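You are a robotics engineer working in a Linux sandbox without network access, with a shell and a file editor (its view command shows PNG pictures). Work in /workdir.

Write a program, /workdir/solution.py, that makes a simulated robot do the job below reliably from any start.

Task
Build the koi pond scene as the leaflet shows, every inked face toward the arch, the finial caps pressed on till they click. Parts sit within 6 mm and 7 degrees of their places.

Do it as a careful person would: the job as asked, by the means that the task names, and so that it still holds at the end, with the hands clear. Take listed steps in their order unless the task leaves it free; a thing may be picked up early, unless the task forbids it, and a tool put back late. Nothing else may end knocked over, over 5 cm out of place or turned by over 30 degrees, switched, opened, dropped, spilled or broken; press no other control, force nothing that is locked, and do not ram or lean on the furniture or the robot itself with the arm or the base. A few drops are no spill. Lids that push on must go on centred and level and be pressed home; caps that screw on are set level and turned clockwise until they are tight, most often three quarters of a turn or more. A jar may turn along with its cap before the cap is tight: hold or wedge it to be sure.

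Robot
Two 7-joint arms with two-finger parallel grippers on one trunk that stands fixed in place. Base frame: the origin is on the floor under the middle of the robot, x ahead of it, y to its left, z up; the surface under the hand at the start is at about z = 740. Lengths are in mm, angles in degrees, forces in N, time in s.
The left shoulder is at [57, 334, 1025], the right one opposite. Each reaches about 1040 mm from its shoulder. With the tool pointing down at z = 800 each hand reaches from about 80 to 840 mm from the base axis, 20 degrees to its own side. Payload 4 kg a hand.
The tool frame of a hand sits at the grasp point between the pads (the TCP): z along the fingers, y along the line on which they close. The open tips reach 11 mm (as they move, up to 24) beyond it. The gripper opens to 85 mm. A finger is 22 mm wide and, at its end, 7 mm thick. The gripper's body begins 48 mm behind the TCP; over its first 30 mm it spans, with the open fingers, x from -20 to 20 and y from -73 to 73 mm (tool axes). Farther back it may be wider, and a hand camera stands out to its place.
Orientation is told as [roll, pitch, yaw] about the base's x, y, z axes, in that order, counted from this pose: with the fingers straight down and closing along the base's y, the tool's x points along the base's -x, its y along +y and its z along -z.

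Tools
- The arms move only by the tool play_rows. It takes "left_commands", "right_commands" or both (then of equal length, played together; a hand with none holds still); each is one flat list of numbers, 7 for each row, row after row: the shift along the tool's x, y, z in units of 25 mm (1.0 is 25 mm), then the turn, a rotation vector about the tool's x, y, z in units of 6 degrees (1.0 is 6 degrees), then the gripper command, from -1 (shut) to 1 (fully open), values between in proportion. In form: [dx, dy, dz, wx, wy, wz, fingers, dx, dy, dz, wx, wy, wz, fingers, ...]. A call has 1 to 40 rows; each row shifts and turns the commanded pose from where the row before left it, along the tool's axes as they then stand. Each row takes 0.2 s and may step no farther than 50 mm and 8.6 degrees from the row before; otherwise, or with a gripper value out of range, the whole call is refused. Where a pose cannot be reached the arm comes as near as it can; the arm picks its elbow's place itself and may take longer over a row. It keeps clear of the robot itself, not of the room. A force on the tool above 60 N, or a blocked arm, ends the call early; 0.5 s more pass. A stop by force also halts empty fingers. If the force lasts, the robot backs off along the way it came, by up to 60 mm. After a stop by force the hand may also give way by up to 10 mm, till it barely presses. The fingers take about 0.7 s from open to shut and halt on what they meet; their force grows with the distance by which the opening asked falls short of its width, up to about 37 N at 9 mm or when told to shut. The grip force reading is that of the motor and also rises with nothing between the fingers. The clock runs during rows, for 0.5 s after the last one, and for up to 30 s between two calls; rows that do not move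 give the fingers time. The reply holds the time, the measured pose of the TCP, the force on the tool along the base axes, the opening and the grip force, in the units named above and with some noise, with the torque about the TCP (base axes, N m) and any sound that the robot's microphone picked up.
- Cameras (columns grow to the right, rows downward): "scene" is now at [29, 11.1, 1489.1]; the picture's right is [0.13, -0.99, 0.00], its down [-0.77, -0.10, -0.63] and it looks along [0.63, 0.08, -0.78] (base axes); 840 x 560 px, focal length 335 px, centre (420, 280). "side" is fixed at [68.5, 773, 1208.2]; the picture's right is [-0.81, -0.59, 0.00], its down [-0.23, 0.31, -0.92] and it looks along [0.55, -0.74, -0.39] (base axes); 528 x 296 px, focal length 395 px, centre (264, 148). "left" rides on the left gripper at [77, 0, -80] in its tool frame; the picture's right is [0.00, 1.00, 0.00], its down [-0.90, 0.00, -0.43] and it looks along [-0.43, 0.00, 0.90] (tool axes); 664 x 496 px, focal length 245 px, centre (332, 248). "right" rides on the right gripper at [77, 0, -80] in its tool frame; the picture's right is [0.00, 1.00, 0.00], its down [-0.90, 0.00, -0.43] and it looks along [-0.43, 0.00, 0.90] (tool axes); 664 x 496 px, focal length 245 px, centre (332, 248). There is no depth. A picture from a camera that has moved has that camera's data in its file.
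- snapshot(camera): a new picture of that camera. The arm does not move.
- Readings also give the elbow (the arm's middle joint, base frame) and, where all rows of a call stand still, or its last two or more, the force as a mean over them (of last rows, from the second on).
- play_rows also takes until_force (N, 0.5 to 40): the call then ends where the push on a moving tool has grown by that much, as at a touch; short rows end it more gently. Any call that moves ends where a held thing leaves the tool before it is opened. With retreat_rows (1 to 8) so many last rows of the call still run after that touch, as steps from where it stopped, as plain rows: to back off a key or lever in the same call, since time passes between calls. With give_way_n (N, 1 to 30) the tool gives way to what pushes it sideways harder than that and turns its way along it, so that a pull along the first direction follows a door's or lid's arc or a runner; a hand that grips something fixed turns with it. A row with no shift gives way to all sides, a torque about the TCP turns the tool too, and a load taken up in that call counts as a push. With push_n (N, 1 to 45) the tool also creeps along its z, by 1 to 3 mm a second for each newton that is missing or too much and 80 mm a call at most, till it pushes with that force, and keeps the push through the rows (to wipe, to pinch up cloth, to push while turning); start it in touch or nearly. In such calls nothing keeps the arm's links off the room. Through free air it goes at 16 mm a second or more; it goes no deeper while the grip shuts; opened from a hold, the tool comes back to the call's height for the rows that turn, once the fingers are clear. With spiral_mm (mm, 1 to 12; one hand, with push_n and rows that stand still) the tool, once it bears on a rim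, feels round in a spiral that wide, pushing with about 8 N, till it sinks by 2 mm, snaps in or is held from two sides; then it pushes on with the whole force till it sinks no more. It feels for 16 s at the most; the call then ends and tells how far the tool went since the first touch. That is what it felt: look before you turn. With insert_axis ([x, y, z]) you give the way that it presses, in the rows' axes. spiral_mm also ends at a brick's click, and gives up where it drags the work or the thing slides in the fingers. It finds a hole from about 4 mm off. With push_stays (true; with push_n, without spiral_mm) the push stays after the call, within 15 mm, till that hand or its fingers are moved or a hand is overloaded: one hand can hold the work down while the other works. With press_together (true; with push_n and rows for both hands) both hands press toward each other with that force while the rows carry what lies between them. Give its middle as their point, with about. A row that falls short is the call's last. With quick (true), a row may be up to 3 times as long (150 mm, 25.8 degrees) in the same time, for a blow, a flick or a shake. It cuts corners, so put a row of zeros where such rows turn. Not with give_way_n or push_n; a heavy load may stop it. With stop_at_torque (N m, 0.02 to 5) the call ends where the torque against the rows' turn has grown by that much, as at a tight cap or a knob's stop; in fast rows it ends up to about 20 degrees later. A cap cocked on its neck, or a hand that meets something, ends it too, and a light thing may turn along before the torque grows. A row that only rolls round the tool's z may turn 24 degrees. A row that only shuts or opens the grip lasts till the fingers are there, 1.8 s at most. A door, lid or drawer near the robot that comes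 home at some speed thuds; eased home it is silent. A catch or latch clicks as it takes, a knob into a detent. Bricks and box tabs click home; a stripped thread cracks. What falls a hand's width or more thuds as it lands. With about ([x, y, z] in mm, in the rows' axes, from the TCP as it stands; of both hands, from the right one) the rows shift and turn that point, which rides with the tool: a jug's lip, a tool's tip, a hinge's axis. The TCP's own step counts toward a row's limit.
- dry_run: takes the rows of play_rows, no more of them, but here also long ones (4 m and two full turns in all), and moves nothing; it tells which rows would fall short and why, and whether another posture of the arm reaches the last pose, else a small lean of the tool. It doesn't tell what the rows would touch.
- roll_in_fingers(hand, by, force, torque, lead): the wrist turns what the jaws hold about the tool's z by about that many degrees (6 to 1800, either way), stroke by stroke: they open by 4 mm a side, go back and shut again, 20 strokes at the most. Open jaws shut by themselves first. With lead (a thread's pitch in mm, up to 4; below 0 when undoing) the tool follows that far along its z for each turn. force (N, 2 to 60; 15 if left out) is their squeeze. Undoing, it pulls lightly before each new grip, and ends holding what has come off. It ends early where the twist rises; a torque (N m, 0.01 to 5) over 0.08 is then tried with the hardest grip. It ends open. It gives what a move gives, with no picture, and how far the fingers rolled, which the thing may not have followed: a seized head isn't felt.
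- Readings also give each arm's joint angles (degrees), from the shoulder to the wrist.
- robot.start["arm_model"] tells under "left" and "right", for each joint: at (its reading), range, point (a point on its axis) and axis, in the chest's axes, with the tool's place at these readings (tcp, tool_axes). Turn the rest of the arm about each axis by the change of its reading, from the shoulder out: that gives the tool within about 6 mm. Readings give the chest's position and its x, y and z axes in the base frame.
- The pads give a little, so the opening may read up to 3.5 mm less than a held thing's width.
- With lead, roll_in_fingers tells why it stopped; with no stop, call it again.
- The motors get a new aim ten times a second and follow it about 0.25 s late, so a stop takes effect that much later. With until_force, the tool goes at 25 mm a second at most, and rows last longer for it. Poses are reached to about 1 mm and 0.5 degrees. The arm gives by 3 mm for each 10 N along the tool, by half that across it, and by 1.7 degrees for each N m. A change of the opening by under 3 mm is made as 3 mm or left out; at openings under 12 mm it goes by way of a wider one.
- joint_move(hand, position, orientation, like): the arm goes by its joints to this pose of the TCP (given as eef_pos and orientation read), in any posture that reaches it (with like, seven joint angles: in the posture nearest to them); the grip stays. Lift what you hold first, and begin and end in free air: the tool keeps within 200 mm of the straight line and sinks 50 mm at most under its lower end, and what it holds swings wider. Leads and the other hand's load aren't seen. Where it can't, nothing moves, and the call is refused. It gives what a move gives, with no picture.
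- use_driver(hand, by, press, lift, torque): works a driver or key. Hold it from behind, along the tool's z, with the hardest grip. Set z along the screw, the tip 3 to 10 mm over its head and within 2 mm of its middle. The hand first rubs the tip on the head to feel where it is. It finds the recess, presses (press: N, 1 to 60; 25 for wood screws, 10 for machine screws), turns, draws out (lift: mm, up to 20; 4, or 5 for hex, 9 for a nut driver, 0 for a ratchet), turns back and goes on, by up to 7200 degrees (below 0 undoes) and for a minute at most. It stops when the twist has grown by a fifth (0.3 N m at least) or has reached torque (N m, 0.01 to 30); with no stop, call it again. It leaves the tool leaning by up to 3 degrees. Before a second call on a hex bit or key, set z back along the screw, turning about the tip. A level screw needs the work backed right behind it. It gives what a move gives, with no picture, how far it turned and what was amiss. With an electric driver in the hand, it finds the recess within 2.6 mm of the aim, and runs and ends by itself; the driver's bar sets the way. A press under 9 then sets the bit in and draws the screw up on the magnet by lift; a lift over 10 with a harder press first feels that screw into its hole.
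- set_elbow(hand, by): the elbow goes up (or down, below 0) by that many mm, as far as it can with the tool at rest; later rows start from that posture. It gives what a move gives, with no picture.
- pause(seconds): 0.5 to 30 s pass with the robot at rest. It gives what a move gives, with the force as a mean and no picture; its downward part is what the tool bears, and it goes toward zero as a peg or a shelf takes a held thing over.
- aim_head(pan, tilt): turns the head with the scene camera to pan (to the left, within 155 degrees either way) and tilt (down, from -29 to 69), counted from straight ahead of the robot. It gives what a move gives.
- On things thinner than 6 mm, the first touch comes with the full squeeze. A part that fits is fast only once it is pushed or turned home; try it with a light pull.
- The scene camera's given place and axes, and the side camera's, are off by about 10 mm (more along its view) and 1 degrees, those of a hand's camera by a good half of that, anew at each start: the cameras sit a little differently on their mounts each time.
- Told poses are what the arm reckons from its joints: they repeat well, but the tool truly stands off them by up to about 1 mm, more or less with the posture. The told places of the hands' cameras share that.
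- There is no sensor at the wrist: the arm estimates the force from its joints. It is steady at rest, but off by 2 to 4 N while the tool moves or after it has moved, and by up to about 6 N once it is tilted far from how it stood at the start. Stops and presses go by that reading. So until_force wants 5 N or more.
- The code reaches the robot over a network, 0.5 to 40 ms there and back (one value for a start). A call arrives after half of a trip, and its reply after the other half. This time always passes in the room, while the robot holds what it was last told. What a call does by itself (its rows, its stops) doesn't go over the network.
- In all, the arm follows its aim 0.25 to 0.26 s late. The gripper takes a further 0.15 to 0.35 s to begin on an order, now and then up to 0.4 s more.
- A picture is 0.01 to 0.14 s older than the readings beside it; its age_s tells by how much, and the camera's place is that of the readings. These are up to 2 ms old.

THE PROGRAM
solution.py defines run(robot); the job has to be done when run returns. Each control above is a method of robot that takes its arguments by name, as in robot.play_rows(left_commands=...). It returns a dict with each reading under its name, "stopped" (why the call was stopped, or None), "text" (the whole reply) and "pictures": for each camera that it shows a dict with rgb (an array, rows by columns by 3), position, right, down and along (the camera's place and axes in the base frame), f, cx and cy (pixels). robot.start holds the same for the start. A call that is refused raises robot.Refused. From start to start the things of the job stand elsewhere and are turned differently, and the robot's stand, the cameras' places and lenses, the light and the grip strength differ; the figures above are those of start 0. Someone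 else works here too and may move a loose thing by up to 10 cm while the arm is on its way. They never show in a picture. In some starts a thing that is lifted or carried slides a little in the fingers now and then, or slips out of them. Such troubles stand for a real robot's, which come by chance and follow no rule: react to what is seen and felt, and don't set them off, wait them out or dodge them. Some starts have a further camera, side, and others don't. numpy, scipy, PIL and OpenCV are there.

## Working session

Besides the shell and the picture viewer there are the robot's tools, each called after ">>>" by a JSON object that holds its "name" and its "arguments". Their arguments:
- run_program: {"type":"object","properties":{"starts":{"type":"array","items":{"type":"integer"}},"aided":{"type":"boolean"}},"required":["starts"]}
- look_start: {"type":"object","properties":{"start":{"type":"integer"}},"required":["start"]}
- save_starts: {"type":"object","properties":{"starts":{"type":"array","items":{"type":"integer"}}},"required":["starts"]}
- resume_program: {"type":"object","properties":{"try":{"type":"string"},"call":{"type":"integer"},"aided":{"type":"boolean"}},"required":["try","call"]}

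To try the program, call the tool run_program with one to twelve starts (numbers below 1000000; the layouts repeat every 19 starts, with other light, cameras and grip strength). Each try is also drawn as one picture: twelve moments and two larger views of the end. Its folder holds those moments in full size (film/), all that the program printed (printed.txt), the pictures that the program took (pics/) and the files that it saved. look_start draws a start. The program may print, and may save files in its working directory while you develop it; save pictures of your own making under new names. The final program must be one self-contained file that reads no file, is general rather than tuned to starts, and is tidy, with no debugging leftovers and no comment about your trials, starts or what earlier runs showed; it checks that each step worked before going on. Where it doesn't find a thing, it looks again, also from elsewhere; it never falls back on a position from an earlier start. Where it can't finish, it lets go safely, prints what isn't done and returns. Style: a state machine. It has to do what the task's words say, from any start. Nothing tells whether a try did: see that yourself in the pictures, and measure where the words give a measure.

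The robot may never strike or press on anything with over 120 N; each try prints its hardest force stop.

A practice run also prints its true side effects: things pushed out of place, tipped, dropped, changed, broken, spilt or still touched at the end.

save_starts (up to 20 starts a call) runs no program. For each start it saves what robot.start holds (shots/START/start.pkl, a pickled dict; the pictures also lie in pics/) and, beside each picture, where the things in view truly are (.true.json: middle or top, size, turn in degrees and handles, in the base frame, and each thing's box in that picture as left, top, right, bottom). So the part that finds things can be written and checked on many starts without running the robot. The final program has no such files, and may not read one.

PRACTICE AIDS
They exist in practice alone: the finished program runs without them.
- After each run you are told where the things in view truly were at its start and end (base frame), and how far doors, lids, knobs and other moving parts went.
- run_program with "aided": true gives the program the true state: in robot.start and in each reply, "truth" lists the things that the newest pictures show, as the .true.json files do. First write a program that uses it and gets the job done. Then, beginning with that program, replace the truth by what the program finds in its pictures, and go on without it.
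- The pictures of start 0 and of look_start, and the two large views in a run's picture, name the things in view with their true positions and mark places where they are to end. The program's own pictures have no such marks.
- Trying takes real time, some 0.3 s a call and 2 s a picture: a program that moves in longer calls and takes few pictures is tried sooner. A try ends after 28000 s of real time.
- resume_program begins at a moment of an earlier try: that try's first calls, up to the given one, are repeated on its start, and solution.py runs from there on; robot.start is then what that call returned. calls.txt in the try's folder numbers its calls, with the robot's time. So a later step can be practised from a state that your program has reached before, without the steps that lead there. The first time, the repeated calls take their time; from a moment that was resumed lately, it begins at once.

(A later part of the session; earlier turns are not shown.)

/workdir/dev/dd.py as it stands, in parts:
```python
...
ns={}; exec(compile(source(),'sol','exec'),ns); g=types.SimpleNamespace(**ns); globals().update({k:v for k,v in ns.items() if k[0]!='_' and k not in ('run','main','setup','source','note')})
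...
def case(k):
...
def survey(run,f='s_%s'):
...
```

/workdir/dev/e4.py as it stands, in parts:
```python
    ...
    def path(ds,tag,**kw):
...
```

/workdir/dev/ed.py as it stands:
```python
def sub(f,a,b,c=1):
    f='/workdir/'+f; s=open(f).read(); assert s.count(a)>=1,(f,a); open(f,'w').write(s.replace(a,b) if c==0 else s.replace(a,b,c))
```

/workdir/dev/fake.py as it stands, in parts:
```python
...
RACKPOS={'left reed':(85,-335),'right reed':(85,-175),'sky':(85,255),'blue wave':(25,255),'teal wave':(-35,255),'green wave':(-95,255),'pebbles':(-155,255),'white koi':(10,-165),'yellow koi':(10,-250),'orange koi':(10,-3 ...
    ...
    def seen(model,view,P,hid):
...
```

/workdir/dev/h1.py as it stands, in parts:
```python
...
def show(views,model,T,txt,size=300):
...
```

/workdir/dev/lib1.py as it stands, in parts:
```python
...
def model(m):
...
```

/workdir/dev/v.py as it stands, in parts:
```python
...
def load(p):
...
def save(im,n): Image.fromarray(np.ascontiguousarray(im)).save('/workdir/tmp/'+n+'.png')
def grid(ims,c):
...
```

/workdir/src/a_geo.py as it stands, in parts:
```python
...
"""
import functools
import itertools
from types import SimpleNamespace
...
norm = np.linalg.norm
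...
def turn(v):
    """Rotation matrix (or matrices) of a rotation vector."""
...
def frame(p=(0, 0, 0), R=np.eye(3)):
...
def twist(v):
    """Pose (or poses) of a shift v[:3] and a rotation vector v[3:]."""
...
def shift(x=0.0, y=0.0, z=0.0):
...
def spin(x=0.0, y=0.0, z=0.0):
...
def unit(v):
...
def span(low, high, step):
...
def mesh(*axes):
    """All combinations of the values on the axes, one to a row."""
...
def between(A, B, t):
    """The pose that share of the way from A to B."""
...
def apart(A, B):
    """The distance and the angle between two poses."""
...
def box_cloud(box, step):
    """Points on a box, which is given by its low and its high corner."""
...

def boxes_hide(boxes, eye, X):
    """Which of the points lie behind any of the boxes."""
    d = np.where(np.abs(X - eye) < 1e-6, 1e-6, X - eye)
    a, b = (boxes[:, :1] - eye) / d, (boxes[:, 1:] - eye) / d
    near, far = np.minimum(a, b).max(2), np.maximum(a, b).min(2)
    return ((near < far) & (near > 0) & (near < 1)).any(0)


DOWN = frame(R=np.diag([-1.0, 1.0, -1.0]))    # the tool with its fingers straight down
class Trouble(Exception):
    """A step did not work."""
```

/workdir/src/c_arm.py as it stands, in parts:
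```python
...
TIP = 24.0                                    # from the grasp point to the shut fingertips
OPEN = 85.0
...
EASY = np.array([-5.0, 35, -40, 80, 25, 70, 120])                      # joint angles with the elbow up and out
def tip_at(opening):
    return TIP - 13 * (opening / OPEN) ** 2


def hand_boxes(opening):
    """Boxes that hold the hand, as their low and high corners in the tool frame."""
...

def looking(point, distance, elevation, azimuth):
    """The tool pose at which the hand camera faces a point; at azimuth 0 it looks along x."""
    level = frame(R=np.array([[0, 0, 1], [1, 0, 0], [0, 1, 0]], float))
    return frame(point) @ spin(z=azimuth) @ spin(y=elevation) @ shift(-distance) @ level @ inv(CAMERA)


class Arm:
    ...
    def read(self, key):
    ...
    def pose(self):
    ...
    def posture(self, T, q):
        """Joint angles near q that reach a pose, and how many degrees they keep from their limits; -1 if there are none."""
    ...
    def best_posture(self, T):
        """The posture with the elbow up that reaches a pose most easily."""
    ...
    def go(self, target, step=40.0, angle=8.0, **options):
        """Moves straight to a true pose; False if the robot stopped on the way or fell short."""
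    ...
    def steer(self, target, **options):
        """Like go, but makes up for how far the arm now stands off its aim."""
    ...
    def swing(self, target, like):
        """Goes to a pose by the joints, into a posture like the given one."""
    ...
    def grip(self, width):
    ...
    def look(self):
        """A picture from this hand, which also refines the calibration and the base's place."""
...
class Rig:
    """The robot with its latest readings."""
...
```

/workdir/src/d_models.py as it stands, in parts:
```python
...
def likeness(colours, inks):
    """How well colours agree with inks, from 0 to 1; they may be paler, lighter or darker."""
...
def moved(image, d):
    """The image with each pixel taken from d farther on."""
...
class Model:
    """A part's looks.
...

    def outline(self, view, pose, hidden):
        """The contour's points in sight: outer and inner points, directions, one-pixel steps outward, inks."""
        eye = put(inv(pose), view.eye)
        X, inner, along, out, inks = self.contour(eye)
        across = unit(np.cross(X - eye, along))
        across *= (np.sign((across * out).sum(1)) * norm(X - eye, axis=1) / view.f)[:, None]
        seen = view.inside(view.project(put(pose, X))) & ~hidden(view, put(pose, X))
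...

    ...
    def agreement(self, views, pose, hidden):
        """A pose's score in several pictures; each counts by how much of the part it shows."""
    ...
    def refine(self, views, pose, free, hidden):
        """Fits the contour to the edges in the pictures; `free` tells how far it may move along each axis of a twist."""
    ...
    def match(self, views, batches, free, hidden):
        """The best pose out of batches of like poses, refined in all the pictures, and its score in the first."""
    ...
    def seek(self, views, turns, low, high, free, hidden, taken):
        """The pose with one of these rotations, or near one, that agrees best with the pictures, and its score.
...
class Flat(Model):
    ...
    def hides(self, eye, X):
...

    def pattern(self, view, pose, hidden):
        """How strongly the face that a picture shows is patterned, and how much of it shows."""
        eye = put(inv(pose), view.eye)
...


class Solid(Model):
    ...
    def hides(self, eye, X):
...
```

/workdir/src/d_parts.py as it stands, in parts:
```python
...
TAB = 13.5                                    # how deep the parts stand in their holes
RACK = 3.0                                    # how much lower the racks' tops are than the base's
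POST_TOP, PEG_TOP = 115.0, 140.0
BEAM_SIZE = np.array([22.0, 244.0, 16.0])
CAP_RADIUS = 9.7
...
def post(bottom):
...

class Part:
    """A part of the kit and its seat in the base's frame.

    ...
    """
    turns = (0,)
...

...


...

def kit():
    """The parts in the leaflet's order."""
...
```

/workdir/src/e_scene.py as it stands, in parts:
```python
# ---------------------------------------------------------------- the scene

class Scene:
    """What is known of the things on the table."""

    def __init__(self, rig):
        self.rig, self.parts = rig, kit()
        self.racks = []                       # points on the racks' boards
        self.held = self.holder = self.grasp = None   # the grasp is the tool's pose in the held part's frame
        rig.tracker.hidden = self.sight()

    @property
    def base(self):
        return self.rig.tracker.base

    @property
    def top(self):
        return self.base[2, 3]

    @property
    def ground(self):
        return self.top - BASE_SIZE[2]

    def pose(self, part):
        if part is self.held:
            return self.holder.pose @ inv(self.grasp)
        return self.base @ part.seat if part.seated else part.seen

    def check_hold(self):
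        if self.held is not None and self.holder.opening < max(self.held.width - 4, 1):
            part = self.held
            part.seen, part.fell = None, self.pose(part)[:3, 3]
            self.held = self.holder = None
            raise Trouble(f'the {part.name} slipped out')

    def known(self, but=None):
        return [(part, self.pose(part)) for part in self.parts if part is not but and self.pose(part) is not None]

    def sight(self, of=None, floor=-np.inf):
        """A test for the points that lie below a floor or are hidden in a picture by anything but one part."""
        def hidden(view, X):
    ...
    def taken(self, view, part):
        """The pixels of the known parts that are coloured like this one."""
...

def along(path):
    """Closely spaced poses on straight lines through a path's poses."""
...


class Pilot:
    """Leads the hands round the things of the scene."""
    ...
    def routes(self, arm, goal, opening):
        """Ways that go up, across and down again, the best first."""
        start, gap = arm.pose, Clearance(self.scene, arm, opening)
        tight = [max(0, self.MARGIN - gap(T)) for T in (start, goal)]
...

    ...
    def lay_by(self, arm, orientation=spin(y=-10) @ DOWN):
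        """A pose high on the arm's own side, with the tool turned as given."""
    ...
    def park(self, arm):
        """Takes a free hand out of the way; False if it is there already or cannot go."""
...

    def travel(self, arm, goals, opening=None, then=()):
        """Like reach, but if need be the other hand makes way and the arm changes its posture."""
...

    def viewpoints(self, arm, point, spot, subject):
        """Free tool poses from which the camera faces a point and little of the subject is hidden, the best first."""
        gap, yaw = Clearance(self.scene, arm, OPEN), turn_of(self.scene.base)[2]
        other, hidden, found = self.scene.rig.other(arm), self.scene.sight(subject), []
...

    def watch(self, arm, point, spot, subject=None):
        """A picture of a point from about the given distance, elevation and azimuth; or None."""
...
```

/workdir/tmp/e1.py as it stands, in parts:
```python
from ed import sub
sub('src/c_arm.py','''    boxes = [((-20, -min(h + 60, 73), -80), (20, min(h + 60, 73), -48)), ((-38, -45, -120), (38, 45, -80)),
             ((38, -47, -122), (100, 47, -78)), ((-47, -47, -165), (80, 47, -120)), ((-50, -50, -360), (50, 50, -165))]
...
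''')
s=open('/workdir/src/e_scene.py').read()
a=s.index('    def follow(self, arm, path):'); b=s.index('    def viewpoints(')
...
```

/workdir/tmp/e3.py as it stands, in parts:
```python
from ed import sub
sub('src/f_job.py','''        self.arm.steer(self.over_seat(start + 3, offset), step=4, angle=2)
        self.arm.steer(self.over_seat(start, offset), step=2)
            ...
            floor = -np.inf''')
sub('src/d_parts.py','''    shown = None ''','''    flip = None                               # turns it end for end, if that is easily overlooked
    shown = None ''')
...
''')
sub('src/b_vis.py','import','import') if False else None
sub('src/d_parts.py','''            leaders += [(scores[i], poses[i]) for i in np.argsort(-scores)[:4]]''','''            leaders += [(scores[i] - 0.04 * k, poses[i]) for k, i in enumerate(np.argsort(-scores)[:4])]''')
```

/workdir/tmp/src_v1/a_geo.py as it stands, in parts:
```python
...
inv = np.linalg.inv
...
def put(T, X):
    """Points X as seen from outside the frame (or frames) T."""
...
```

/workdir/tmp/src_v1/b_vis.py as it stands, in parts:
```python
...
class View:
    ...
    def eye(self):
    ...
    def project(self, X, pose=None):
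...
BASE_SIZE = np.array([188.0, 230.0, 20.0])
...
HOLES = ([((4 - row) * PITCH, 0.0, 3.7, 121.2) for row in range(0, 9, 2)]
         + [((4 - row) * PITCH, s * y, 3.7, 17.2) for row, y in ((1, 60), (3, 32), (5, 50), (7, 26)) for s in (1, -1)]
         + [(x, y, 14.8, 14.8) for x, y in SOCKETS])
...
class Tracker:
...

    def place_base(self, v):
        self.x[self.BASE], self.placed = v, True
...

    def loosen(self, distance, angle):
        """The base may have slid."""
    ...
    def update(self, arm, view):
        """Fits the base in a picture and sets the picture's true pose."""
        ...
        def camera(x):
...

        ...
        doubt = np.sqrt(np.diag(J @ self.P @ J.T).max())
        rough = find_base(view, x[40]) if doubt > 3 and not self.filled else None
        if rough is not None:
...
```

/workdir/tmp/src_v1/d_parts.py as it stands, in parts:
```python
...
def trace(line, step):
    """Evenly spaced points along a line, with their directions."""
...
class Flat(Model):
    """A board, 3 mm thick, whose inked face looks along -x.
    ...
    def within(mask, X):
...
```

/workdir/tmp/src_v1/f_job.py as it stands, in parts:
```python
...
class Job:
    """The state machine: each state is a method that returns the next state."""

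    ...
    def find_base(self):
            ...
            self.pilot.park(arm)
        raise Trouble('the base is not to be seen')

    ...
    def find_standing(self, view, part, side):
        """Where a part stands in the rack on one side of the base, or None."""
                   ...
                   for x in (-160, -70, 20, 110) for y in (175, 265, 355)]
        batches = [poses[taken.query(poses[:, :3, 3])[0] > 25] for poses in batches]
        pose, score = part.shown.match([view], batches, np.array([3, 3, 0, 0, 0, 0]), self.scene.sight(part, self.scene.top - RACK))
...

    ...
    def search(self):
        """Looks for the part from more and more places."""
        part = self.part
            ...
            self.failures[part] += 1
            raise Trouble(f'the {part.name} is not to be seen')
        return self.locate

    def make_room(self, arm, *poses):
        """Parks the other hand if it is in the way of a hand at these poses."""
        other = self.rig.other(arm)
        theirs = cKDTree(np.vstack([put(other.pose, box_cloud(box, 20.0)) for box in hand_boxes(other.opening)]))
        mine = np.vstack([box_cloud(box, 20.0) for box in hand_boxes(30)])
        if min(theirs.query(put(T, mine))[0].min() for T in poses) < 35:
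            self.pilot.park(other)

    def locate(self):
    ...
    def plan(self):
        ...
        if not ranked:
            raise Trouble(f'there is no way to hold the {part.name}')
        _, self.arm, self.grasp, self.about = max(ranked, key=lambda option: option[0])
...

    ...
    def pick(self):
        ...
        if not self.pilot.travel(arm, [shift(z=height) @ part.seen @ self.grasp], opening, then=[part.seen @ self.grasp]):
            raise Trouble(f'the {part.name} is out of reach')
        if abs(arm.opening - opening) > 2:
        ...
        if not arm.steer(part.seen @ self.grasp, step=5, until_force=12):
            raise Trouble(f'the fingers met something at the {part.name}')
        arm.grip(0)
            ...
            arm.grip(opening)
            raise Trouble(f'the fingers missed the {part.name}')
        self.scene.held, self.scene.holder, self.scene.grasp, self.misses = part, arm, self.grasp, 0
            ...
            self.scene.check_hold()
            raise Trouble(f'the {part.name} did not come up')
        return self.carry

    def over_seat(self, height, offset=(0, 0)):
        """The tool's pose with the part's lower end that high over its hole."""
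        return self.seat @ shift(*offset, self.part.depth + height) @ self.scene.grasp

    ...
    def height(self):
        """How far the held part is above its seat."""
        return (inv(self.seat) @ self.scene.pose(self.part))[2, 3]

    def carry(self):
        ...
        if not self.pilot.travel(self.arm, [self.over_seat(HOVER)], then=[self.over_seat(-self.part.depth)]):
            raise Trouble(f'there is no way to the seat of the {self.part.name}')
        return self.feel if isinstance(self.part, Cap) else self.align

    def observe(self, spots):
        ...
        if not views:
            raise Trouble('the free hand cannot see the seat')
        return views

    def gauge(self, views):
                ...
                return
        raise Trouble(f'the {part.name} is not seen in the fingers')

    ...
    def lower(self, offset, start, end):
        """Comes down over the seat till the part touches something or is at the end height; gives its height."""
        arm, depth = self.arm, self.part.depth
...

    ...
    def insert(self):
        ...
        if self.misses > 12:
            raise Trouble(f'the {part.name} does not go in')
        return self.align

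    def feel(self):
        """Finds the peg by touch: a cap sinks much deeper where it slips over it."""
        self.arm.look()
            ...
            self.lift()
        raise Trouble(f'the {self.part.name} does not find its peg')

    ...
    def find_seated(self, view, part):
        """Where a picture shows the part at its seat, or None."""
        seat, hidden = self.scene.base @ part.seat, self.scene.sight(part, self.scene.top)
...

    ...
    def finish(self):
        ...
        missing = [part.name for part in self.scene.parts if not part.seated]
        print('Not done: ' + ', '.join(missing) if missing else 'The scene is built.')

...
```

```bash
cd /workdir; PYTHONPATH=dev python - <<'E'
from ed import sub
sub('src/f_job.py','[0] > 25] for poses','[0] > 42] for poses')
E
cd dev; cat > h8.py <<'E'
from dd import *
from fake import RACKPOS
for run in sys.argv[1:]:
    job,V=survey(run); S=job.scene; B=S.base; out=[]
    for part in [p for p in S.parts if isinstance(p,Cutout) and p.side==-1][::-1]:
        part.seen=job.find_standing(V[3],part,-1); out.append('%s %.2f %s'%(part.name,ns['_MATCHES'][-1][4],None if part.seen is None else (inv(B)@part.seen)[:2,3].round().astype(int)))
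    print(run,' | '.join(out))
E
cat > h9.py <<'E'
from dd import *
from h1 import show
ims=[]
for k,c in (5,(-135,-185)),(7,(-135,-185)),(7,(-97,-315)),(8,(-135,-185)),(9,(-135,-185)),(16,(-111,-231)),(16,(-123,-305)),(18,(-111,-231)),(18,(-123,-305)):
  for use in ([0],[0,1],[3],[0,3]):
    job,_,V=case(k); S=job.scene; B=S.base; part=S.parts[-1]; views=[V[i] for i in use]; m=part.model; hid=S.sight(part)
    turns=np.array([turn((0,0,a))@part.rests[0][:3,:3] for a in span(0,345,15)]); z=2*(len(use)>1); tk=[S.taken(v,part) for v in views]
    T,s=m.seek(views,turns,put(B,(c[0]-35,c[1]-35,-20-z)),put(B,(c[0]+35,c[1]+35,-20+z)),np.array([3,3,z,0,0,3.]),hid,tk)
    F,f=m.seek(views,np.array([turn((0,0,a))@T[:3,:3] for a in (165,180,195)]),put(B,(c[0]-35,c[1]-35,-20-z)),put(B,(c[0]+35,c[1]+35,-20+z)),np.array([3,3,z,0,0,3.]),hid,tk)
    print(k,use,'%.2f flipped %.2f'%(s,f),(inv(B)@T)[:3,3].round(1),'yaw %.0f'%np.degrees(np.arctan2(T[1,2],T[0,2])))
    if use==[0,1]: ims+=show(views,m,T,'%.2f'%s,240)
save(grid(ims,6),'a')
E
export OMP_NUM_THREADS=1 OPENBLAS_NUM_THREADS=1; python h8.py 017_start2 016_start0 017_start4 016_start1 > ../tmp/o1 2>&1 & python h9.py; wait; cat ../tmp/o1
```

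```text
5 [0] 0.82 flipped 0.62 [-134.9 -184.3  -10.3] yaw 70
5 [0, 1] 0.87 flipped 0.73 [-134.8 -184.3   -9.9] yaw 70
5 [3] 0.76 flipped 0.61 [-134.6 -184.5  -10.3] yaw 71
5 [0, 3] 0.80 flipped 0.61 [-134.8 -184.4  -10. ] yaw 70
7 [0] 0.77 flipped 0.63 [-134.9 -184.4  -10.3] yaw 70
7 [0, 1] 0.82 flipped 0.68 [-134.8 -184.5   -9.7] yaw 69
7 [3] 0.86 flipped 0.83 [-134.9 -184.2  -10.3] yaw 67
7 [0, 3] 0.81 flipped 0.72 [-135.1 -184.5   -9.9] yaw 68
7 [0] 0.82 flipped 0.63 [ -96.1 -315.4  -10.3] yaw -129
7 [0, 1] 0.82 flipped 0.72 [ -96.3 -315.4   -9.9] yaw -127
7 [3] 0.83 flipped 0.53 [ -95.5 -315.4  -10.3] yaw -128
7 [0, 3] 0.83 flipped 0.64 [ -96.1 -314.9  -10. ] yaw -127
8 [0] 0.88 flipped 0.79 [-135.2 -184.8  -10.3] yaw 68
8 [0, 1] 0.90 flipped 0.85 [-135.1 -185.1  -10.9] yaw 69
8 [3] 0.86 flipped 0.69 [-134.6 -184.7  -10.3] yaw 71
8 [0, 3] 0.88 flipped 0.74 [-135.1 -184.6  -10.1] yaw 69
9 [0] 0.80 flipped 0.66 [-135.3 -184.3  -10.3] yaw 68
9 [0, 1] 0.85 flipped 0.75 [-135.3 -184.4  -10.6] yaw 69
9 [3] 0.82 flipped 0.66 [-135.  -184.4  -10.3] yaw 70
9 [0, 3] 0.81 flipped 0.66 [-135.2 -184.3  -10.2] yaw 69
16 [0] 0.80 flipped 0.62 [-107.1 -232.1  -10.3] yaw -129
16 [0, 1] 0.83 flipped 0.71 [-106.3 -232.   -10.5] yaw -131
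16 [3] 0.82 flipped 0.66 [-105.8 -231.8  -10.3] yaw -130
16 [0, 3] 0.81 flipped 0.63 [-106.3 -231.6   -9.9] yaw -131
16 [0] 0.87 flipped 0.79 [-109.3 -306.6  -10.3] yaw 125
16 [0, 1] 0.86 flipped 0.82 [-109.  -306.8  -10.4] yaw 125
16 [3] 0.87 flipped 0.85 [-108.4 -306.5  -10.3] yaw 125
16 [0, 3] 0.86 flipped 0.82 [-109.2 -305.7   -8.9] yaw 125
18 [0] 0.76 flipped 0.60 [-106.  -231.4  -10.3] yaw -130
18 [0, 1] 0.79 flipped 0.70 [-105.9 -231.5  -10.3] yaw -130
18 [3] 0.85 flipped 0.72 [-105.7 -231.7  -10.3] yaw -130
18 [0, 3] 0.80 flipped 0.67 [-105.8 -231.7  -10.3] yaw -131
18 [0] 0.85 flipped 0.79 [-108.6 -306.5  -10.3] yaw 125
18 [0, 1] 0.86 flipped 0.82 [-108.6 -306.6  -10.4] yaw 125
18 [3] 0.88 flipped 0.85 [-108.4 -306.6  -10.3] yaw 125
18 [0, 3] 0.87 flipped 0.81 [-108.3 -306.4  -10.3] yaw 127
017_start2 right post 0.74 [  81 -229] | left post 0.69 [  71 -281] | right lily 0.66 [ -66 -250] | left lily 0.64 [ -67 -171] | red koi 0.68 [ -67 -335] | yellow koi 0.61 [   7 -251] | white koi 0.67 [   7 -166] | orange koi 0.68 [   7 -335] | right reed 0.63 [  80 -176] | left reed 0.36 None
016_start0 right post 0.83 [  86 -228] | left post 0.71 [  95 -283] | right lily 0.74 [ -65 -169] | left lily 0.72 [ -65 -250] | red koi 0.71 [ -65 -335] | yellow koi 0.63 [  10 -250] | white koi 0.75 [  11 -164] | orange koi 0.65 [  10 -335] | right reed 0.56 [  80 -176] | left reed 0.43 [  84 -335]
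017_start4 right post 0.84 [  86 -229] | left post 0.72 [  86 -283] | right lily 0.60 [ -65 -251] | left lily 0.58 [ -65 -170] | red koi 0.60 [ -65 -336] | yellow koi 0.55 [  10 -251] | white koi 0.63 [  10 -166] | orange koi 0.64 [  10 -336] | right reed 0.53 [  85 -176] | left reed 0.40 None
016_start1 right post 0.70 [  80 -228] | left post 0.66 [  68 -280] | right lily 0.56 [ -68 -250] | left lily 0.52 [ -68 -171] | red koi 0.58 [ -68 -333] | yellow koi 0.52 [   5 -250] | white koi 0.57 [   5 -166] | orange koi 0.60 [   5 -333] | right reed 0.52 [  78 -176] | left reed 0.33 None
```

View /workdir/tmp/a.png

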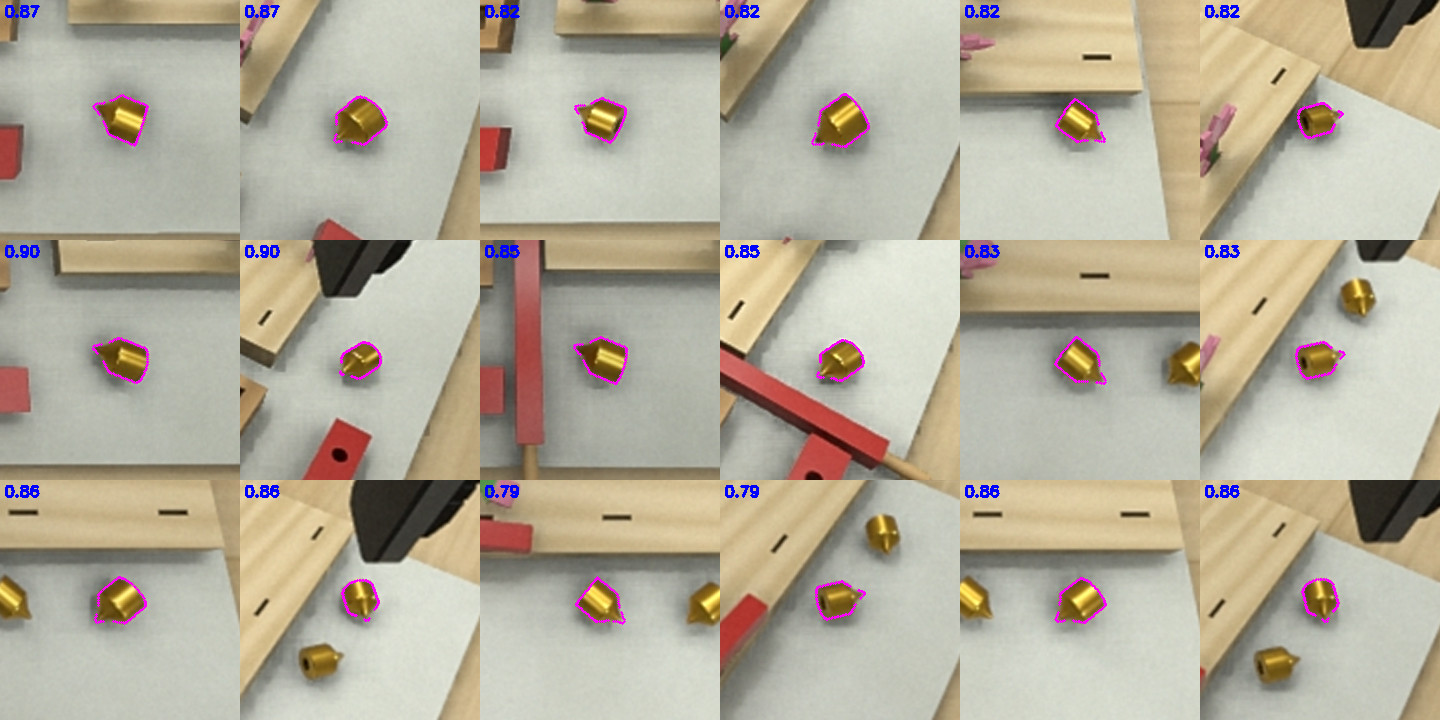

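```bash
cd /workdir; awk '/ALIGN/{a=1} /INSERT/{a=0} a&&/look/{print $3,$4,$5,$6,$7}' runs/016_start1/notes.txt | paste -sd' ' | fold -w 200; grep -n "FEEL" -A28 runs/016_start1/notes.txt | cut -c1-200 | head -50; PYTHONPATH=dev python - <<'E'
import sys; sys.path.insert(0,'dev')
from dd import *
V=pickle.load(open('/workdir/tmp/v016.pkl','rb')); print(type(V),len(V), type(V[0]) if isinstance(V,list) else V.keys())
E
```

```text
look right #23 109 126 look left #24 280 295 look right #28 255 268 look left #29 245 260 look right #30 258 266 look left #31 244 261 look right #32 260 268 look left #33 227 261 look right #34 260 2
67 look left #35 246 260 look left #39 232 257 look right #40 242 246 look left #44 189 214 look right #45 227 238 look right #49 117 143 look left #50 206 211 look right #51 116 141 look left #52 207
 211 look right #53 111 132 look left #54 207 211 look right #58 187 196 look left #59 195 200 look left #63 123 154 look right #64 182 185 look right #68 65 84 look left #69 145 159 look right #73 12
3 132 look left #74 147 149 look left #78 78 104 look right #79 128 132 look right #83 50 67 look left #84 109 110 look right #88 64 74 look left #89 93 96 look left #93 26 59 look right #94 76 83 loo
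k right #98 0 24 look left #99 52 55 look right #102 0 19 look left #103 40 42 look right #106 0 19 look left #107 39 42 look right #110 25 28 look left #111 43 43 look right #114 22 24 look left #115
 29 32 look left #120 16 16 look right #121 27 29 look right #122 28 30
571: 823 1008.6 FEEL left cap [-0.14  0.15 23.84 -0.01 -0.24 -0.08] real 2000
572- 825 1009.7   look right #127 0 0 [568.66  51.2  768.48   0.04] err [-0.58  0.5   0.19] q [-18  81 -82 101  49  13  36]
573- 828 1012.6     play_rows right {'until_force': 6} stopped in row 4 (right hand): the force on the tool changed by as much as was asked; the  [] F [-2.9, -2.1, 0.5] op 19.5 z 940.2 q [-18  82 -82 
574- 832 1016.3     play_rows right {'until_force': 6} stopped in row 4 (right hand): the force on the tool changed by as much as was asked; the  [] F [-3.6, -1.0, 2.4] op 19.5 z 940.2 q [-18  82 -82 
575- 836 1020.9     play_rows right {'until_force': 6} stopped in row 7 (right hand): the force on the tool changed by as much as was asked; the  [] F [-2.6, -0.5, 0.7] op 19.5 z 931.6 q [-17  82 -81 
576- 836 1020.9 PRESS left cap [ 4.43  0.25 11.81 -0.25 -0.14 -0.14] real 2039
577- 837 1025.4     play_rows right {'until_force': 24} stopped in row 17 (right hand): the force on the tool changed by as much as was asked; the [] F [-0.6, 0.7, 2.6] op 20.1 z 923.7 q [-17  84 -81 
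578- 838 1029.4     play_rows right {'until_force': 32} stopped in row 18 (right hand): the force on the tool changed by as much as was asked; the [] F [-0.6, 0.4, 0.9] op 19.5 z 921.5 q [-17  83 -80 
579- 839 1034.1     play_rows right {'until_force': 40} stopped in row 21 (right hand): the force on the tool changed by as much as was asked; the [] F [-1.7, -1.3, 3.3] op 19.5 z 919.5 q [-16  82 -79
580- 840 1035.8 RECOVER left cap the left cap does not click [ 9.25 -3.99 23.07 -1.3   0.92 -0.05] real 2095
581- 840 1035.8 CARRY left cap [ 9.25 -3.99 23.07 -1.3   0.92 -0.05] real 2095
582: 844 1038.9 FEEL left cap [ 0.26  0.3  22.04 -0.05 -0.24  0.13] real 2101
583- 846 1039.9   look right #128 0 0 [568.66  51.2  768.48   0.04] err [-0.58  0.5   0.19] q [-18  82 -82 101  47  13  38]
584- 849 1044.0     play_rows right {'until_force': 6} stopped in row 9 (right hand): the force on the tool changed by as much as was asked; the  [] F [-0.9, -1.1, -0.4] op 19.5 z 928.2 q [-18  82 -80
585- 853 1049.7     play_rows right {'until_force': 6} stopped in row 11 (right hand): the force on the tool changed by as much as was asked; the [] F [-1.5, -2.5, 3.0] op 19.5 z 928.1 q [-18  83 -80 
586- 857 1055.6     play_rows right {'until_force': 6} None [] F [-2.7, 0.5, 3.4] op 19.5 z 921.1 q [-17  83 -80 101  48  12  40]
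587- 857 1055.6 PRESS left cap [ 2.59 -0.57  1.19 -0.05  0.26  0.23] real 2136
588- 858 1059.0     play_rows right {'until_force': 24} stopped in row 14 (right hand): the force on the tool changed by as much as was asked; the [] F [-1.8, 0.2, 0.2] op 19.5 z 919.7 q [-17  82 -79 
589- 859 1062.9     play_rows right {'until_force': 32} stopped in row 17 (right hand): the force on the tool changed by as much as was asked; the [] F [-2.4, 0.3, 1.9] op 19.5 z 919.5 q [-16  81 -78 
590- 860 1067.4     play_rows right {'until_force': 40} stopped in row 20 (right hand): the force on the tool changed by as much as was asked; the [] F [-1.9, -2.1, 1.7] op 19.5 z 919.3 q [-16  81 -78
591- 861 1069.1 RECOVER left cap the left cap does not click [ 6.19 -4.46 22.53 -0.56  1.36 -0.48] real 2186
592- 861 1069.1 CARRY left cap [ 6.19 -4.46 22.53 -0.56  1.36 -0.48] real 2186
593: 865 1071.8 FEEL left cap [-0.41  0.2  21.58  0.05 -0.04  0.01] real 2192
594- 867 1072.8   look right #129 0 0 [568.66  51.2  768.48   0.04] err [-0.58  0.51  0.19] q [-18  81 -81 101  45  12  40]
595- 870 1077.2     play_rows right {'until_force': 6} stopped in row 11 (right hand): the force on the tool changed by as much as was asked; the [] F [-1.6, -0.3, 0.9] op 19.5 z 927.7 q [-18  82 -80 
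596- 874 1082.6     play_rows right {'until_force': 6} stopped in row 9 (right hand): the force on the tool changed by as much as was asked; the  [] F [-2.1, -1.4, 2.1] op 19.5 z 927.5 q [-18  82 -80 
597- 878 1088.9     play_rows right {'until_force': 6} stopped in row 11 (right hand): the force on the tool changed by as much as was asked; the [] F [-3.3, -1.0, 1.2] op 19.5 z 921.4 q [-17  83 -79 
598- 878 1088.9 PRESS left cap [ 3.26 -1.19  1.55 -0.15  0.06 -0.05] real 2231
599- 879 1092.0     play_rows right {'until_force': 24} stopped in row 13 (right hand): the force on the tool changed by as much as was asked; the [] F [-2.1, 0.0, 2.6] op 19.5 z 920.9 q [-17  82 -79 
600- 880 1095.8     play_rows right {'until_force': 32} stopped in row 16 (right hand): the force on the tool changed by as much as was asked; the [] F [-2.3, -0.2, 7.1] op 19.5 z 920.0 q [-17  82 -79
601- 881 1098.6     play_rows right {'until_force': 40} stopped in row 12 (right hand): the force on the tool changed by as much as was asked; the [] F [-1.8, -1.1, 2.6] op 19.5 z 919.6 q [-17  82 -79
602- 882 1100.3 RECOVER left cap the left cap does not click [ 2.35 -0.13 22.54 -0.05  0.06  0.33] real 2266
603- 882 1100.3 CARRY left cap [ 2.35 -0.13 22.54 -0.05  0.06  0.33] real 2266
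604: 886 1103.0 FEEL left cap [-0.13  0.83 22.53  0.02 -0.84 -0.18] real 2272
605- 888 1104.0   look right #130 0 0 [568.66  51.2  768.48   0.04] err [-0.58  0.5   0.19] q [-18  81 -81 102  44  11  41]
606- 891 1108.2     play_rows right {'until_force': 6} stopped in row 9 (right hand): the force on the tool changed by as much as was asked; the  [] F [-1.7, -1.7, 1.7] op 19.5 z 926.7 q [-18  83 -80 
607- 891 1108.2 PRESS left cap [ 0.7  -0.35  6.97  0.22 -0.34 -0.02] real 2284
608- 892 1111.4     play_rows right {'until_force': 24} stopped in row 14 (right hand): the force on the tool changed by as much as was asked; the [] F [-1.5, -3.5, -0.2] op 19.5 z 925.5 q [-18  84 -8
609- 893 1115.7     play_rows right {'until_force': 32} stopped in row 19 (right hand): the force on the tool changed by as much as was asked; the [] F [-2.7, -1.0, 2.5] op 19.5 z 921.3 q [-17  82 -78
610- 894 1120.2     play_rows right {'until_force': 40} stopped in row 20 (right hand): the force on the tool changed by as much as was asked; the [] F [-1.7, -0.6, 4.0] op 19.5 z 919.3 q [-17  81 -78
611- 895 1121.9 RECOVER left cap the left cap does not click [ 2.72 -5.73 22.01 -0.49  0.16 -1.09] real 2330Traceback (most recent call last):
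  File "<stdin>", line 2, in <module>
  File "/workdir/dev/dd.py", line 1, in <module>
    from logv import *; from v import *
    ^^^^^^^^^^^^^^^^^^
  File "/workdir/dev/logv.py", line 1, in <module>
    import pickle, cv2, numpy as np, glob, io, contextlib, os
ModuleNotFoundError: No module named 'cv2'
```

```bash
cd /workdir; PYTHONPATH=dev:$PYTHONPATH python - <<'E'
from ed import sub
sub('src/a_geo.py','import functools\n','import collections\nimport functools\n')
sub('src/a_geo.py','''def boxes_hide(''','''def box_gap(boxes, X, most):
    """The least distance from points to boxes, up to a bound; it is below 0 if a point lies within."""
    X = X[((X > boxes[:, 0].min(0) - most) & (X < boxes[:, 1].max(0) + most)).all(1)]
    outside = np.maximum(boxes[:, :1] - X, X - boxes[:, 1:])
    return (norm(np.maximum(outside, 0), axis=2) + np.minimum(outside.max(2), 0)).min(initial=most)


def boxes_hide(''')
sub('src/c_arm.py','''    return TIP - 13 * (opening / OPEN) ** 2
''','''    """How far the fingertips reach beyond the grasp point; they swing on links of 57 mm."""
    return TIP - 57 + np.sqrt(57 ** 2 - (opening / 2 - 6) ** 2)
''')
sub('src/c_arm.py','''def looking(''','''def hand_cloud(opening, step, margin=0):
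    return np.vstack([box_cloud(box + [[-margin], [margin]], step) for box in hand_boxes(opening)])


def looking(''')
s=open('src/d_parts.py').read()
i=s.index('class Part:'); j=s.index('def kit():')
s=s[:i]+'''# A hold is the tool's pose in a part's frame, with the width between the fingers and what speaks against it.
# Its kind is 'usual', 'faces' or 'edges', or 'aside' if it serves only to move the part.
Hold = collections.namedtuple('Hold', 'pose width cost kind')


def pinch(y, z, lean, side):
    """The tool's pose with its fingertips at (0, y, z), closing along x and leaning toward one side."""
    return shift(0, y, z) @ spin(x=-side * lean) @ spin(z=90 * side) @ DOWN @ shift(z=-TIP)


def face_holds(cloud, closing, kind):
    """Holds from all round on the two faces that lie across the y axis of the rotation `closing`."""
    across = cloud @ closing[:, 1]
    width, boxes = np.ptp(across), hand_boxes(np.ptp(across) + 8)
    for angle in range(0, 360, 15):
        R = closing @ turn((0, angle, 0))
        X = cloud @ R
        face = X[across > across.max() - 0.1]
        for x, depth in mesh(span(face[:, 0].min(), face[:, 0].max(), 7), (11, 20, 31)):
            strip = face[np.abs(face[:, 0] - x) < 11]
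            tips = np.array([x, across.max() - width / 2, strip[:, 2].min() + depth])
            pad = strip[strip[:, 2] < tips[2]]
            if len(pad) > 8 and box_gap(boxes, X - tips + (0, 0, TIP), 4) > 3:
                cost = 2 + max(0, 26 - len(pad)) / 6 + norm(pad.mean(0) - face.mean(0)) / 35
                yield Hold(frame(R @ tips, R) @ shift(z=-TIP), width, cost, kind)


def edge_holds(polygon):
    """Holds on two opposite edges of a board, from either face; the fingertips are level with that face."""
    rim = np.vstack([polygon, trace(polygon, 1.0)[0]])
    for roll, side in mesh((0, 90, 180, 270), (90, -90)):
        R = turn((roll, 0, 0)) @ turn((0, side, 0))
        x, y, _ = (rim @ R).T
        for centre in span(x.min() - 6, x.max() + 6, 3):
            pad, wider = np.abs(x - centre) < 11, np.abs(x - centre) < 13.5
            low, high = y[pad].min(), y[pad].max()
            one, other = x[pad & (y < low + 0.6)], x[pad & (y > high - 0.6)]
            skew = max(one.min() - other.max(), other.min() - one.max())
            if 7 < high - low < OPEN - 7 and skew < 0.12 * (high - low) and np.ptp(y[wider]) < high - low + 1.5:
                cost = 3 + abs(centre - x.mean()) / 30 + (high - low) / 60 - min(max(np.ptp(one), np.ptp(other)), 20) / 10
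                yield Hold(frame(R @ (centre, (low + high) / 2, -Flat.HALF), R) @ shift(z=-tip_at(high - low)), high - low, cost, 'edges')


class Part:
    """A part of the kit and its seat in the base's frame.

    A subclass tells how thick it is between the fingers and how much wider they open, how deep it goes in,
    how it may be held, from where it is watched at its seat and along which axes it may slide in the grip.
    """
    stage = 0                                 # the parts of earlier stages have to be in before it
    turns = (0,)                              # about z, which make no difference at the seat
    rests = ()                                # how it lies when it is unpacked
    shown = None                              # its looks in the rack, if they differ

    def __init__(self, name, model, seat, hole=None):
        self.name, self.model, self.seat, self.hole = name, model, seat, hole
        self.shown = self.shown or model
        self.seen = None                      # its pose when it was last seen
        self.near = None                      # where to look for it when it is lost
        self.strayed = False                  # whether it may lie any way up
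        self.seated = False
        self.failures = 0

    def twins(self, pose):
        """The poses that cannot be told from this one."""
        return [pose]

    def lose(self, near):
        self.seen, self.near, self.strayed, self.seated, self.shown = None, near, True, False, self.model


class Cutout(Part):
    """A flat part that waits in a rack on one side of the base."""
    width, spare, depth, spots = 3.0, 17, TAB, [(225, 30, 0)]
    play = np.array([0, 3, 3, 3, 0, 0])

    def __init__(self, name, model, hole, side, hold, leans):
        """It is held at the point `hold` of its face; the tool's lean lies between two, the first of them the better."""
        super().__init__(name, model, shift(*HOLES[hole][:2]), hole)
        self.side, self.hold, self.leans = side, hold, np.linspace(*leans, abs(leans[1] - leans[0]) // 4 + 1)

    def attitudes(self):
        return attitudes(12, span(0, 348, 12)) @ turn((0, -90, 0))

    def usual_holds(self, arm):
        return [Hold(pinch(*self.hold, lean, arm.side), self.width, 0.12 * k, 'usual') for k, lean in enumerate(self.leans) if arm.side == self.side]

    @functools.cached_property
    def other_holds(self):
        return [hold for side in (90, -90) for hold in face_holds(self.model.cloud, turn((0, 0, side)), 'faces')] + list(edge_holds(self.model.polygon))


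class Post(Cutout):
    stage, width, spots = 1, 14.0, [(230, 30, 0)]
    play = np.array([0.2, 3, 3, 3, 0, 0])
    shown = post(0)

    def attitudes(self):
        return attitudes(8, (0, 30, 60))

    def twins(self, pose):
        return [pose @ spin(z=angle) for angle in (0, 90, 180, 270)]

    @functools.cached_property
    def other_holds(self):
        return list(face_holds(self.model.cloud, turn((0, 0, 90)), 'faces'))


class Beam(Part):
    stage, width, spare, depth, spots = 2, BEAM_SIZE[0], 14, PEG_TOP - POST_TOP, [(260, 15, -35), (260, 15, 35)]
    play = np.array([1, 3, 3, 2, 0, 0.4])
    rests = turn(mesh(0, 0, span(-90, 85, 5)))

    def attitudes(self):
        return attitudes(6, (0, 90)) @ turn((90, 0, 0))

    def twins(self, pose):
        return [pose @ spin(z=angle) @ over for angle in (0, 180) for over in (np.eye(4), shift(z=BEAM_SIZE[2]) @ spin(y=180))]

    def usual_holds(self, arm):
        return [Hold(pinch(0, 2.5 + 11 * np.sin(np.radians(lean)), lean, arm.side), self.width, 0.12 * k, 'usual') for k, lean in enumerate((10, 20, 0))]

    @functools.cached_property
    def other_holds(self):
        return [*face_holds(self.model.cloud, turn((0, 0, 90)), 'faces'), *face_holds(self.model.cloud, turn((90, 0, 0)), 'aside')]


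class Cap(Part):
    stage, width, spare, depth, spots = 3, 2 * CAP_RADIUS, 9, PEG_TOP - POST_TOP - BEAM_SIZE[2], []
    play = np.array([0.5, 0.5, 3, 0, 0, 0])
    turns = range(-180, 180, 15)
    rests = turn(mesh(0, 0, span(0, 345, 15))) @ turn((0, 90, 0))

    def attitudes(self):
        return attitudes(15, (0,))

    def twins(self, pose):
        """Its x axis points as far down as it can, unless it stands upright."""
        down = np.degrees(np.arctan2(-pose[2, 1], -pose[2, 0]))
        return [pose @ spin(z=angle) for angle in (range(0, 360, 30) if pose[2, 2] > 0.8 else (down,))]

    def usual_holds(self, arm):
        """Across the cap, leaning toward its point, which faces the hand's camera."""
        return [Hold(shift(CAP_RADIUS - 1.5 - 11 * np.sin(np.radians(lean)), 0, 2 + 11 * np.cos(np.radians(lean))) @ spin(y=lean + 90) @ spin(z=180) @ shift(z=-TIP),
                     self.width, 0.12 * k, 'usual') for k, lean in enumerate((20, 28, 12, 4, 35, 90, 65))]

    @functools.cached_property
    def other_holds(self):
        """Across it or from end to end, either way round."""
        return [Hold(shift(CAP_RADIUS - 1.5, 0, z) @ spin(y=90) @ spin(z=angle) @ shift(z=-TIP), width, cost, 'aside')
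                for angle, z, width, cost in ((0, 7, self.width, 1), (180, 7, self.width, 1), (90, 13, 26, 4), (270, 13, 26, 4))]


'''+s[j:]
open('src/d_parts.py','w').write(s)
E
python - <<'E'
import numpy as np
from scipy.spatial.transform import Rotation as R
t=lambda v:R.from_rotvec(v,degrees=True).as_matrix()
print((t((0,90,0))@t((0,0,180))).round(2))
E
```

```text
[[-0. -0.  1.]
 [ 0. -1.  0.]
 [ 1.  0.  0.]]
```

```bash
cd /workdir; PYTHONPATH=dev:$PYTHONPATH python - <<'E'
from ed import sub
s=open('src/e_scene.py').read()
j=s.index('def along(path):')
head='''# ---------------------------------------------------------------- the scene

class Scene:
    """What is known of the things on the table."""

    def __init__(self, rig):
        self.rig, self.parts = rig, kit()
        self.racks = []                       # each one's frame and its box there
        self.held = self.holder = None
        self.grasp = self.width = None        # the tool's pose in the held part's frame, and the opening
        rig.tracker.hidden = self.sight()

    @property
    def base(self):
        return self.rig.tracker.base

    @property
    def top(self):
        return self.base[2, 3]

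    @property
    def ground(self):
        return self.top - BASE_SIZE[2]

    @property
    def boards(self):
        return [(self.base, np.array([(-0.5, -0.5, -1), (0.5, 0.5, 0)]) * BASE_SIZE), *self.racks]

    def pose(self, part):
        if part is self.held:
            return self.holder.pose @ inv(self.grasp)
        return self.base @ part.seat if part.seated else part.seen

    def take(self, part, arm, grasp):
        self.held, self.holder, self.grasp, self.width = part, arm, grasp, arm.opening

    def check_hold(self):
        if self.held is not None and self.holder.opening < max(0.4 * self.width, 1):
            part = self.held
            part.lose(put(self.pose(part), part.model.middle))
            self.held = self.holder = None
            raise Trouble(f'the {part.name} slipped out')

    def known(self, but=None):
        return [(part, self.pose(part)) for part in self.parts if part is not but and self.pose(part) is not None]

    def sight(self, of=None, floor=-np.inf):
        """A test for the points that lie below a floor or are hidden in a picture by anything but one part."""
        def hidden(view, X):
            result = X[:, 2] < floor - 0.5
            for undo, boxes in view.hands + [(inv(T), box[None] + [[1.5], [-1.5]]) for T, box in self.boards if of]:
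                result |= boxes_hide(boxes, put(undo, view.eye), put(undo, X))
            for part, pose in self.known(but=of):
                result |= part.model.hides(put(inv(pose), view.eye), put(inv(pose), X))
            return result
        return hidden

    def taken(self, view, part):
        """The pixels of the other known parts that are coloured like this one."""
        mask = np.zeros(view.rgb.shape[:2], np.uint8)
        for other, pose in self.known(but=part):
            if likeness(np.array(other.model.ink), part.model.ink) > 0.2:
                for pixel in view.project(put(pose, other.shown.cloud)):
                    cv2.circle(mask, np.int32(pixel.clip(-99, 9999)), 4, 1, -1)
        return mask > 0

    def outline_rack(self, parts):
        """Takes a rack to reach a little beyond the tabs of the parts in it."""
        feet = np.vstack([put(inv(self.base) @ part.seen, part.model.cloud[part.model.cloud[:, 2] < -1]) for part in parts])[:, :2]
        rim = (18.5, 20 if parts[0].side > 0 else 13)
        self.racks.append((self.base, np.array([[*feet.min(0) - rim, -BASE_SIZE[2]], [*feet.max(0) + rim, -RACK]])))

    def obstacles(self, but=None):
        """Points on everything but the ground, the hands and the held part."""
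        if not self.rig.tracker.placed:
            return np.zeros((1, 3))
        leaflet = put(self.base @ shift(130, 0, -BASE_SIZE[2]) @ spin(y=29), mesh(0, span(-240, 230, 12), span(0, 330, 12)))
        parts = [put(pose, part.model.cloud) for part, pose in self.known(but) if part is not self.held]
        return np.vstack([leaflet, *(put(T, box_cloud(box, 6.0)) for T, box in self.boards), *parts])


class Clearance:
    """Tells how far a hand stays from the things about it; if its arm is named, its load and the other hand count too."""
    AMPLE = 30.0

    def __init__(self, scene, opening, arm=None, but=None):
        self.points, self.load = scene.obstacles(but), None
        self.ground = scene.ground if scene.rig.tracker.placed else -np.inf
        for part, pose in scene.known():
            if part is but and len(part.rests):   # it may lie on the table beside the mat
                self.ground = np.clip(put(pose, part.model.cloud)[:, 2].min(), self.ground - MAT, self.ground)
        self.boxes = hand_boxes(opening)
        self.corners = np.vstack([mesh(*box.T) for box in self.boxes])
        if arm:
            other = scene.rig.other(arm)
            theirs = [put(other.pose, hand_cloud(other.opening, 15.0, 8))]
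            if scene.holder is other:
                theirs += [theirs[0] - (0, 0, 30), put(scene.pose(scene.held), scene.held.model.cloud)]
            self.points = np.vstack([self.points, *theirs])
        if arm and scene.holder is arm:
            cloud = scene.held.model.cloud
            self.load, self.tree = put(inv(scene.grasp), cloud[::len(cloud) // 400 + 1]), cKDTree(self.points)

    def __call__(self, T):
        gap = min(box_gap(self.boxes, put(inv(T), self.points), self.AMPLE), put(T, self.corners)[:, 2].min() - self.ground + 2.5)
        if self.load is not None:
            load = put(T, self.load)
            gap = min(gap, load[:, 2].min() - self.ground, self.tree.query(load, distance_upper_bound=self.AMPLE)[0].min())
        return gap


'''
s=head+s[j:]
s=s.replace('Clearance(self.scene, arm, opening)','Clearance(self.scene, opening, arm)').replace('Clearance(self.scene, arm, OPEN)','Clearance(self.scene, OPEN, arm)')
s+='''class Planner:
    """Chooses the hands and the holds for one part.

    An option is its worth, what is to be done, and the arms with the poses that they would have to take.
    """

    def __init__(self, scene, part):
        self.scene, self.part = scene, part
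        self.room = functools.cache(lambda opening: Clearance(scene, opening, but=part))
        self.chance = np.random.default_rng(part.failures)
        self.eases = {}

    def ease(self, arm, T):
        """From 0 downward, how well an arm can take a pose."""
        key = arm.name, T.tobytes()
        if key not in self.eases:
            q, margin = arm.best_posture(T)
            self.eases[key] = min(margin, 30) / 10 - 3 - 0.02 * norm((q - EASY)[4:6]) if margin > 2 else -np.inf
        return self.eases[key]

    def best(self, options):
        """What the best option says to do, or None; after failures, others get their turn."""
        doubt, ranked = 0.4 * self.part.failures, []
        for worth, choice, stands in sorted(((worth + self.chance.normal(0, doubt), *rest) for worth, *rest in options), key=lambda option: -option[0]):
            if all(self.ease(arm, T) > -np.inf for arm, T in stands):
                ranked.append((worth + sum(self.ease(arm, T) for arm, T in stands), choice))
            if len(ranked) == 30 or len(self.eases) > 400:
                break
        return max(ranked, key=lambda option: option[0])[1] if ranked else None

    def seatings(self, arm, hold):
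        """The options for the turn at the seat with a hold."""
        part, options = self.part, []
        for about in part.turns if hold.kind in ('usual', 'faces') else ():
            place = self.scene.base @ part.seat @ spin(z=about) @ shift(z=5) @ hold.pose
            slack = min(arm.slack(place), arm.slack(shift(z=part.depth + 15) @ place))
            if slack > 0 and place[2, 2] < 0.05 and place[1, 2] * arm.side < 0.2:
                room = self.room(part.width + 9)(place)
                if room > (-2 if hold.kind == 'usual' else 2):
                    options.append((min(room, 7) + min(slack, 30) / 6 - abs(about + 75 * arm.side) / 50, about, [(arm, place)]))
        return options

    def pickings(self, pose, arm, hold):
        """The options for taking the part with a hold: its pose, and how far off centre the fingers come."""
        part, options = self.part, []
        room = self.room(min(round(hold.width + part.spare), OPEN))
        aside = min(part.spare, OPEN - hold.width) / 2 - 2
        for twin, offset in itertools.product(part.twins(pose), (0, aside, -aside) if part.strayed or len(part.rests) else (0,)):
            T = twin @ hold.pose @ shift(y=offset)
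            slack = min(arm.slack(T), arm.slack(backed(T, hold, 35))) if T[2, 2] < -0.3 else -1
            gap = room(T) if slack > 0 else -1
            if gap > 0.5 and (hold.kind == 'usual' or room(backed(T, hold, 20)) > 0.5):
                worth = min(gap, 6) + min(slack, 30) / 6 - hold.cost - 1.5 * (offset != 0) - 3 * (1 + T[2, 2]) * (hold.kind != 'usual')
                options.append((worth, (twin, offset), [(arm, T)]))
        return options

    def takings(self, pose, usual):
        """The options for taking the part; unless only the usual ones are asked for, it may need another grip later."""
        options = []
        for arm in self.scene.rig.arms:
            for hold in self.part.usual_holds(arm) + ([] if usual else self.part.other_holds):
                pickings = self.pickings(pose, arm, hold)
                seatings = self.seatings(arm, hold) + [(0, None, [])] * (not usual) if pickings else []
                options += [(first + second, (arm, hold, *how), there + here) for first, how, here in pickings for second, _, there in seatings]
        return options

    def taking(self, pose):
        """The arm, the hold, the part's pose and the fingers' offset with which to take the part; or None."""
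        return not self.part.strayed and self.best(self.takings(pose, True)) or self.best(self.takings(pose, False))

    def passings(self):
        """The options for the free hand's hold on the part in the other; each with its pose in the part's frame."""
        scene, part, options = self.scene, self.part, []
        taker, theirs = scene.rig.other(scene.holder), put(scene.grasp, hand_cloud(min(scene.width + 12, OPEN), 9.0))
        for twin, hold in itertools.product(part.twins(np.eye(4)), part.usual_holds(taker) + part.other_holds):
            T = twin @ hold.pose
            if hold.kind in ('usual', 'faces') and -0.87 < T[:3, 2] @ scene.grasp[:3, 2] < 0.6:
                gap = box_gap(hand_boxes(hold.width + 22), put(inv(T), theirs), 22)
                if gap > 6:
                    options += [(gap / 3 - hold.cost + worth, (hold, T), stands) for worth, _, stands in self.seatings(taker, hold) + [(0, None, [])]]
        return sorted(options, key=lambda option: -option[0])

    def meetings(self, poses):
        """The options for handing the part over; `poses(T)` tells where it may be for the free hand's pose T in its frame."""
        scene, giver, options = self.scene, self.scene.holder, []
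        taker, free = scene.rig.other(giver), self.room(self.part.width + 22)
        for worth, (hold, T), stands in self.passings():
            for cost, pose in poses(T):
                mine, theirs = pose @ scene.grasp, pose @ T
                if min(giver.slack(mine), taker.slack(theirs), taker.slack(theirs @ shift(z=-60))) > 10 and min(free(mine), free(theirs)) > 15:
                    options.append((worth - cost, (hold, T, pose), stands + [(giver, mine), (taker, theirs)]))
            if len(options) > 150:
                break
        return options

    def meeting(self):
        """The free hand's hold, its pose in the part's frame, and a pose for the part in the air between the arms."""
        scene, side = self.scene, self.scene.holder.side

        def poses(T):
            given = [scene.grasp[:3, 2], T[:3, 2]]
            angle = np.degrees(np.arccos(given[0] @ given[1]))
            lean = np.clip(angle - 10, 45, 90)
            R = Rotation.align_vectors([turn((-side * a, 0, 0))[:, 2] * -1 for a in (lean, lean - angle)], given)[0].as_matrix()
            for height, yaw in mesh((150, 210, 270), (0, 30)):
                spot = (np.clip(scene.base[0, 3] - 60, 450, 560), scene.base[1, 3] / 2, scene.top + height)
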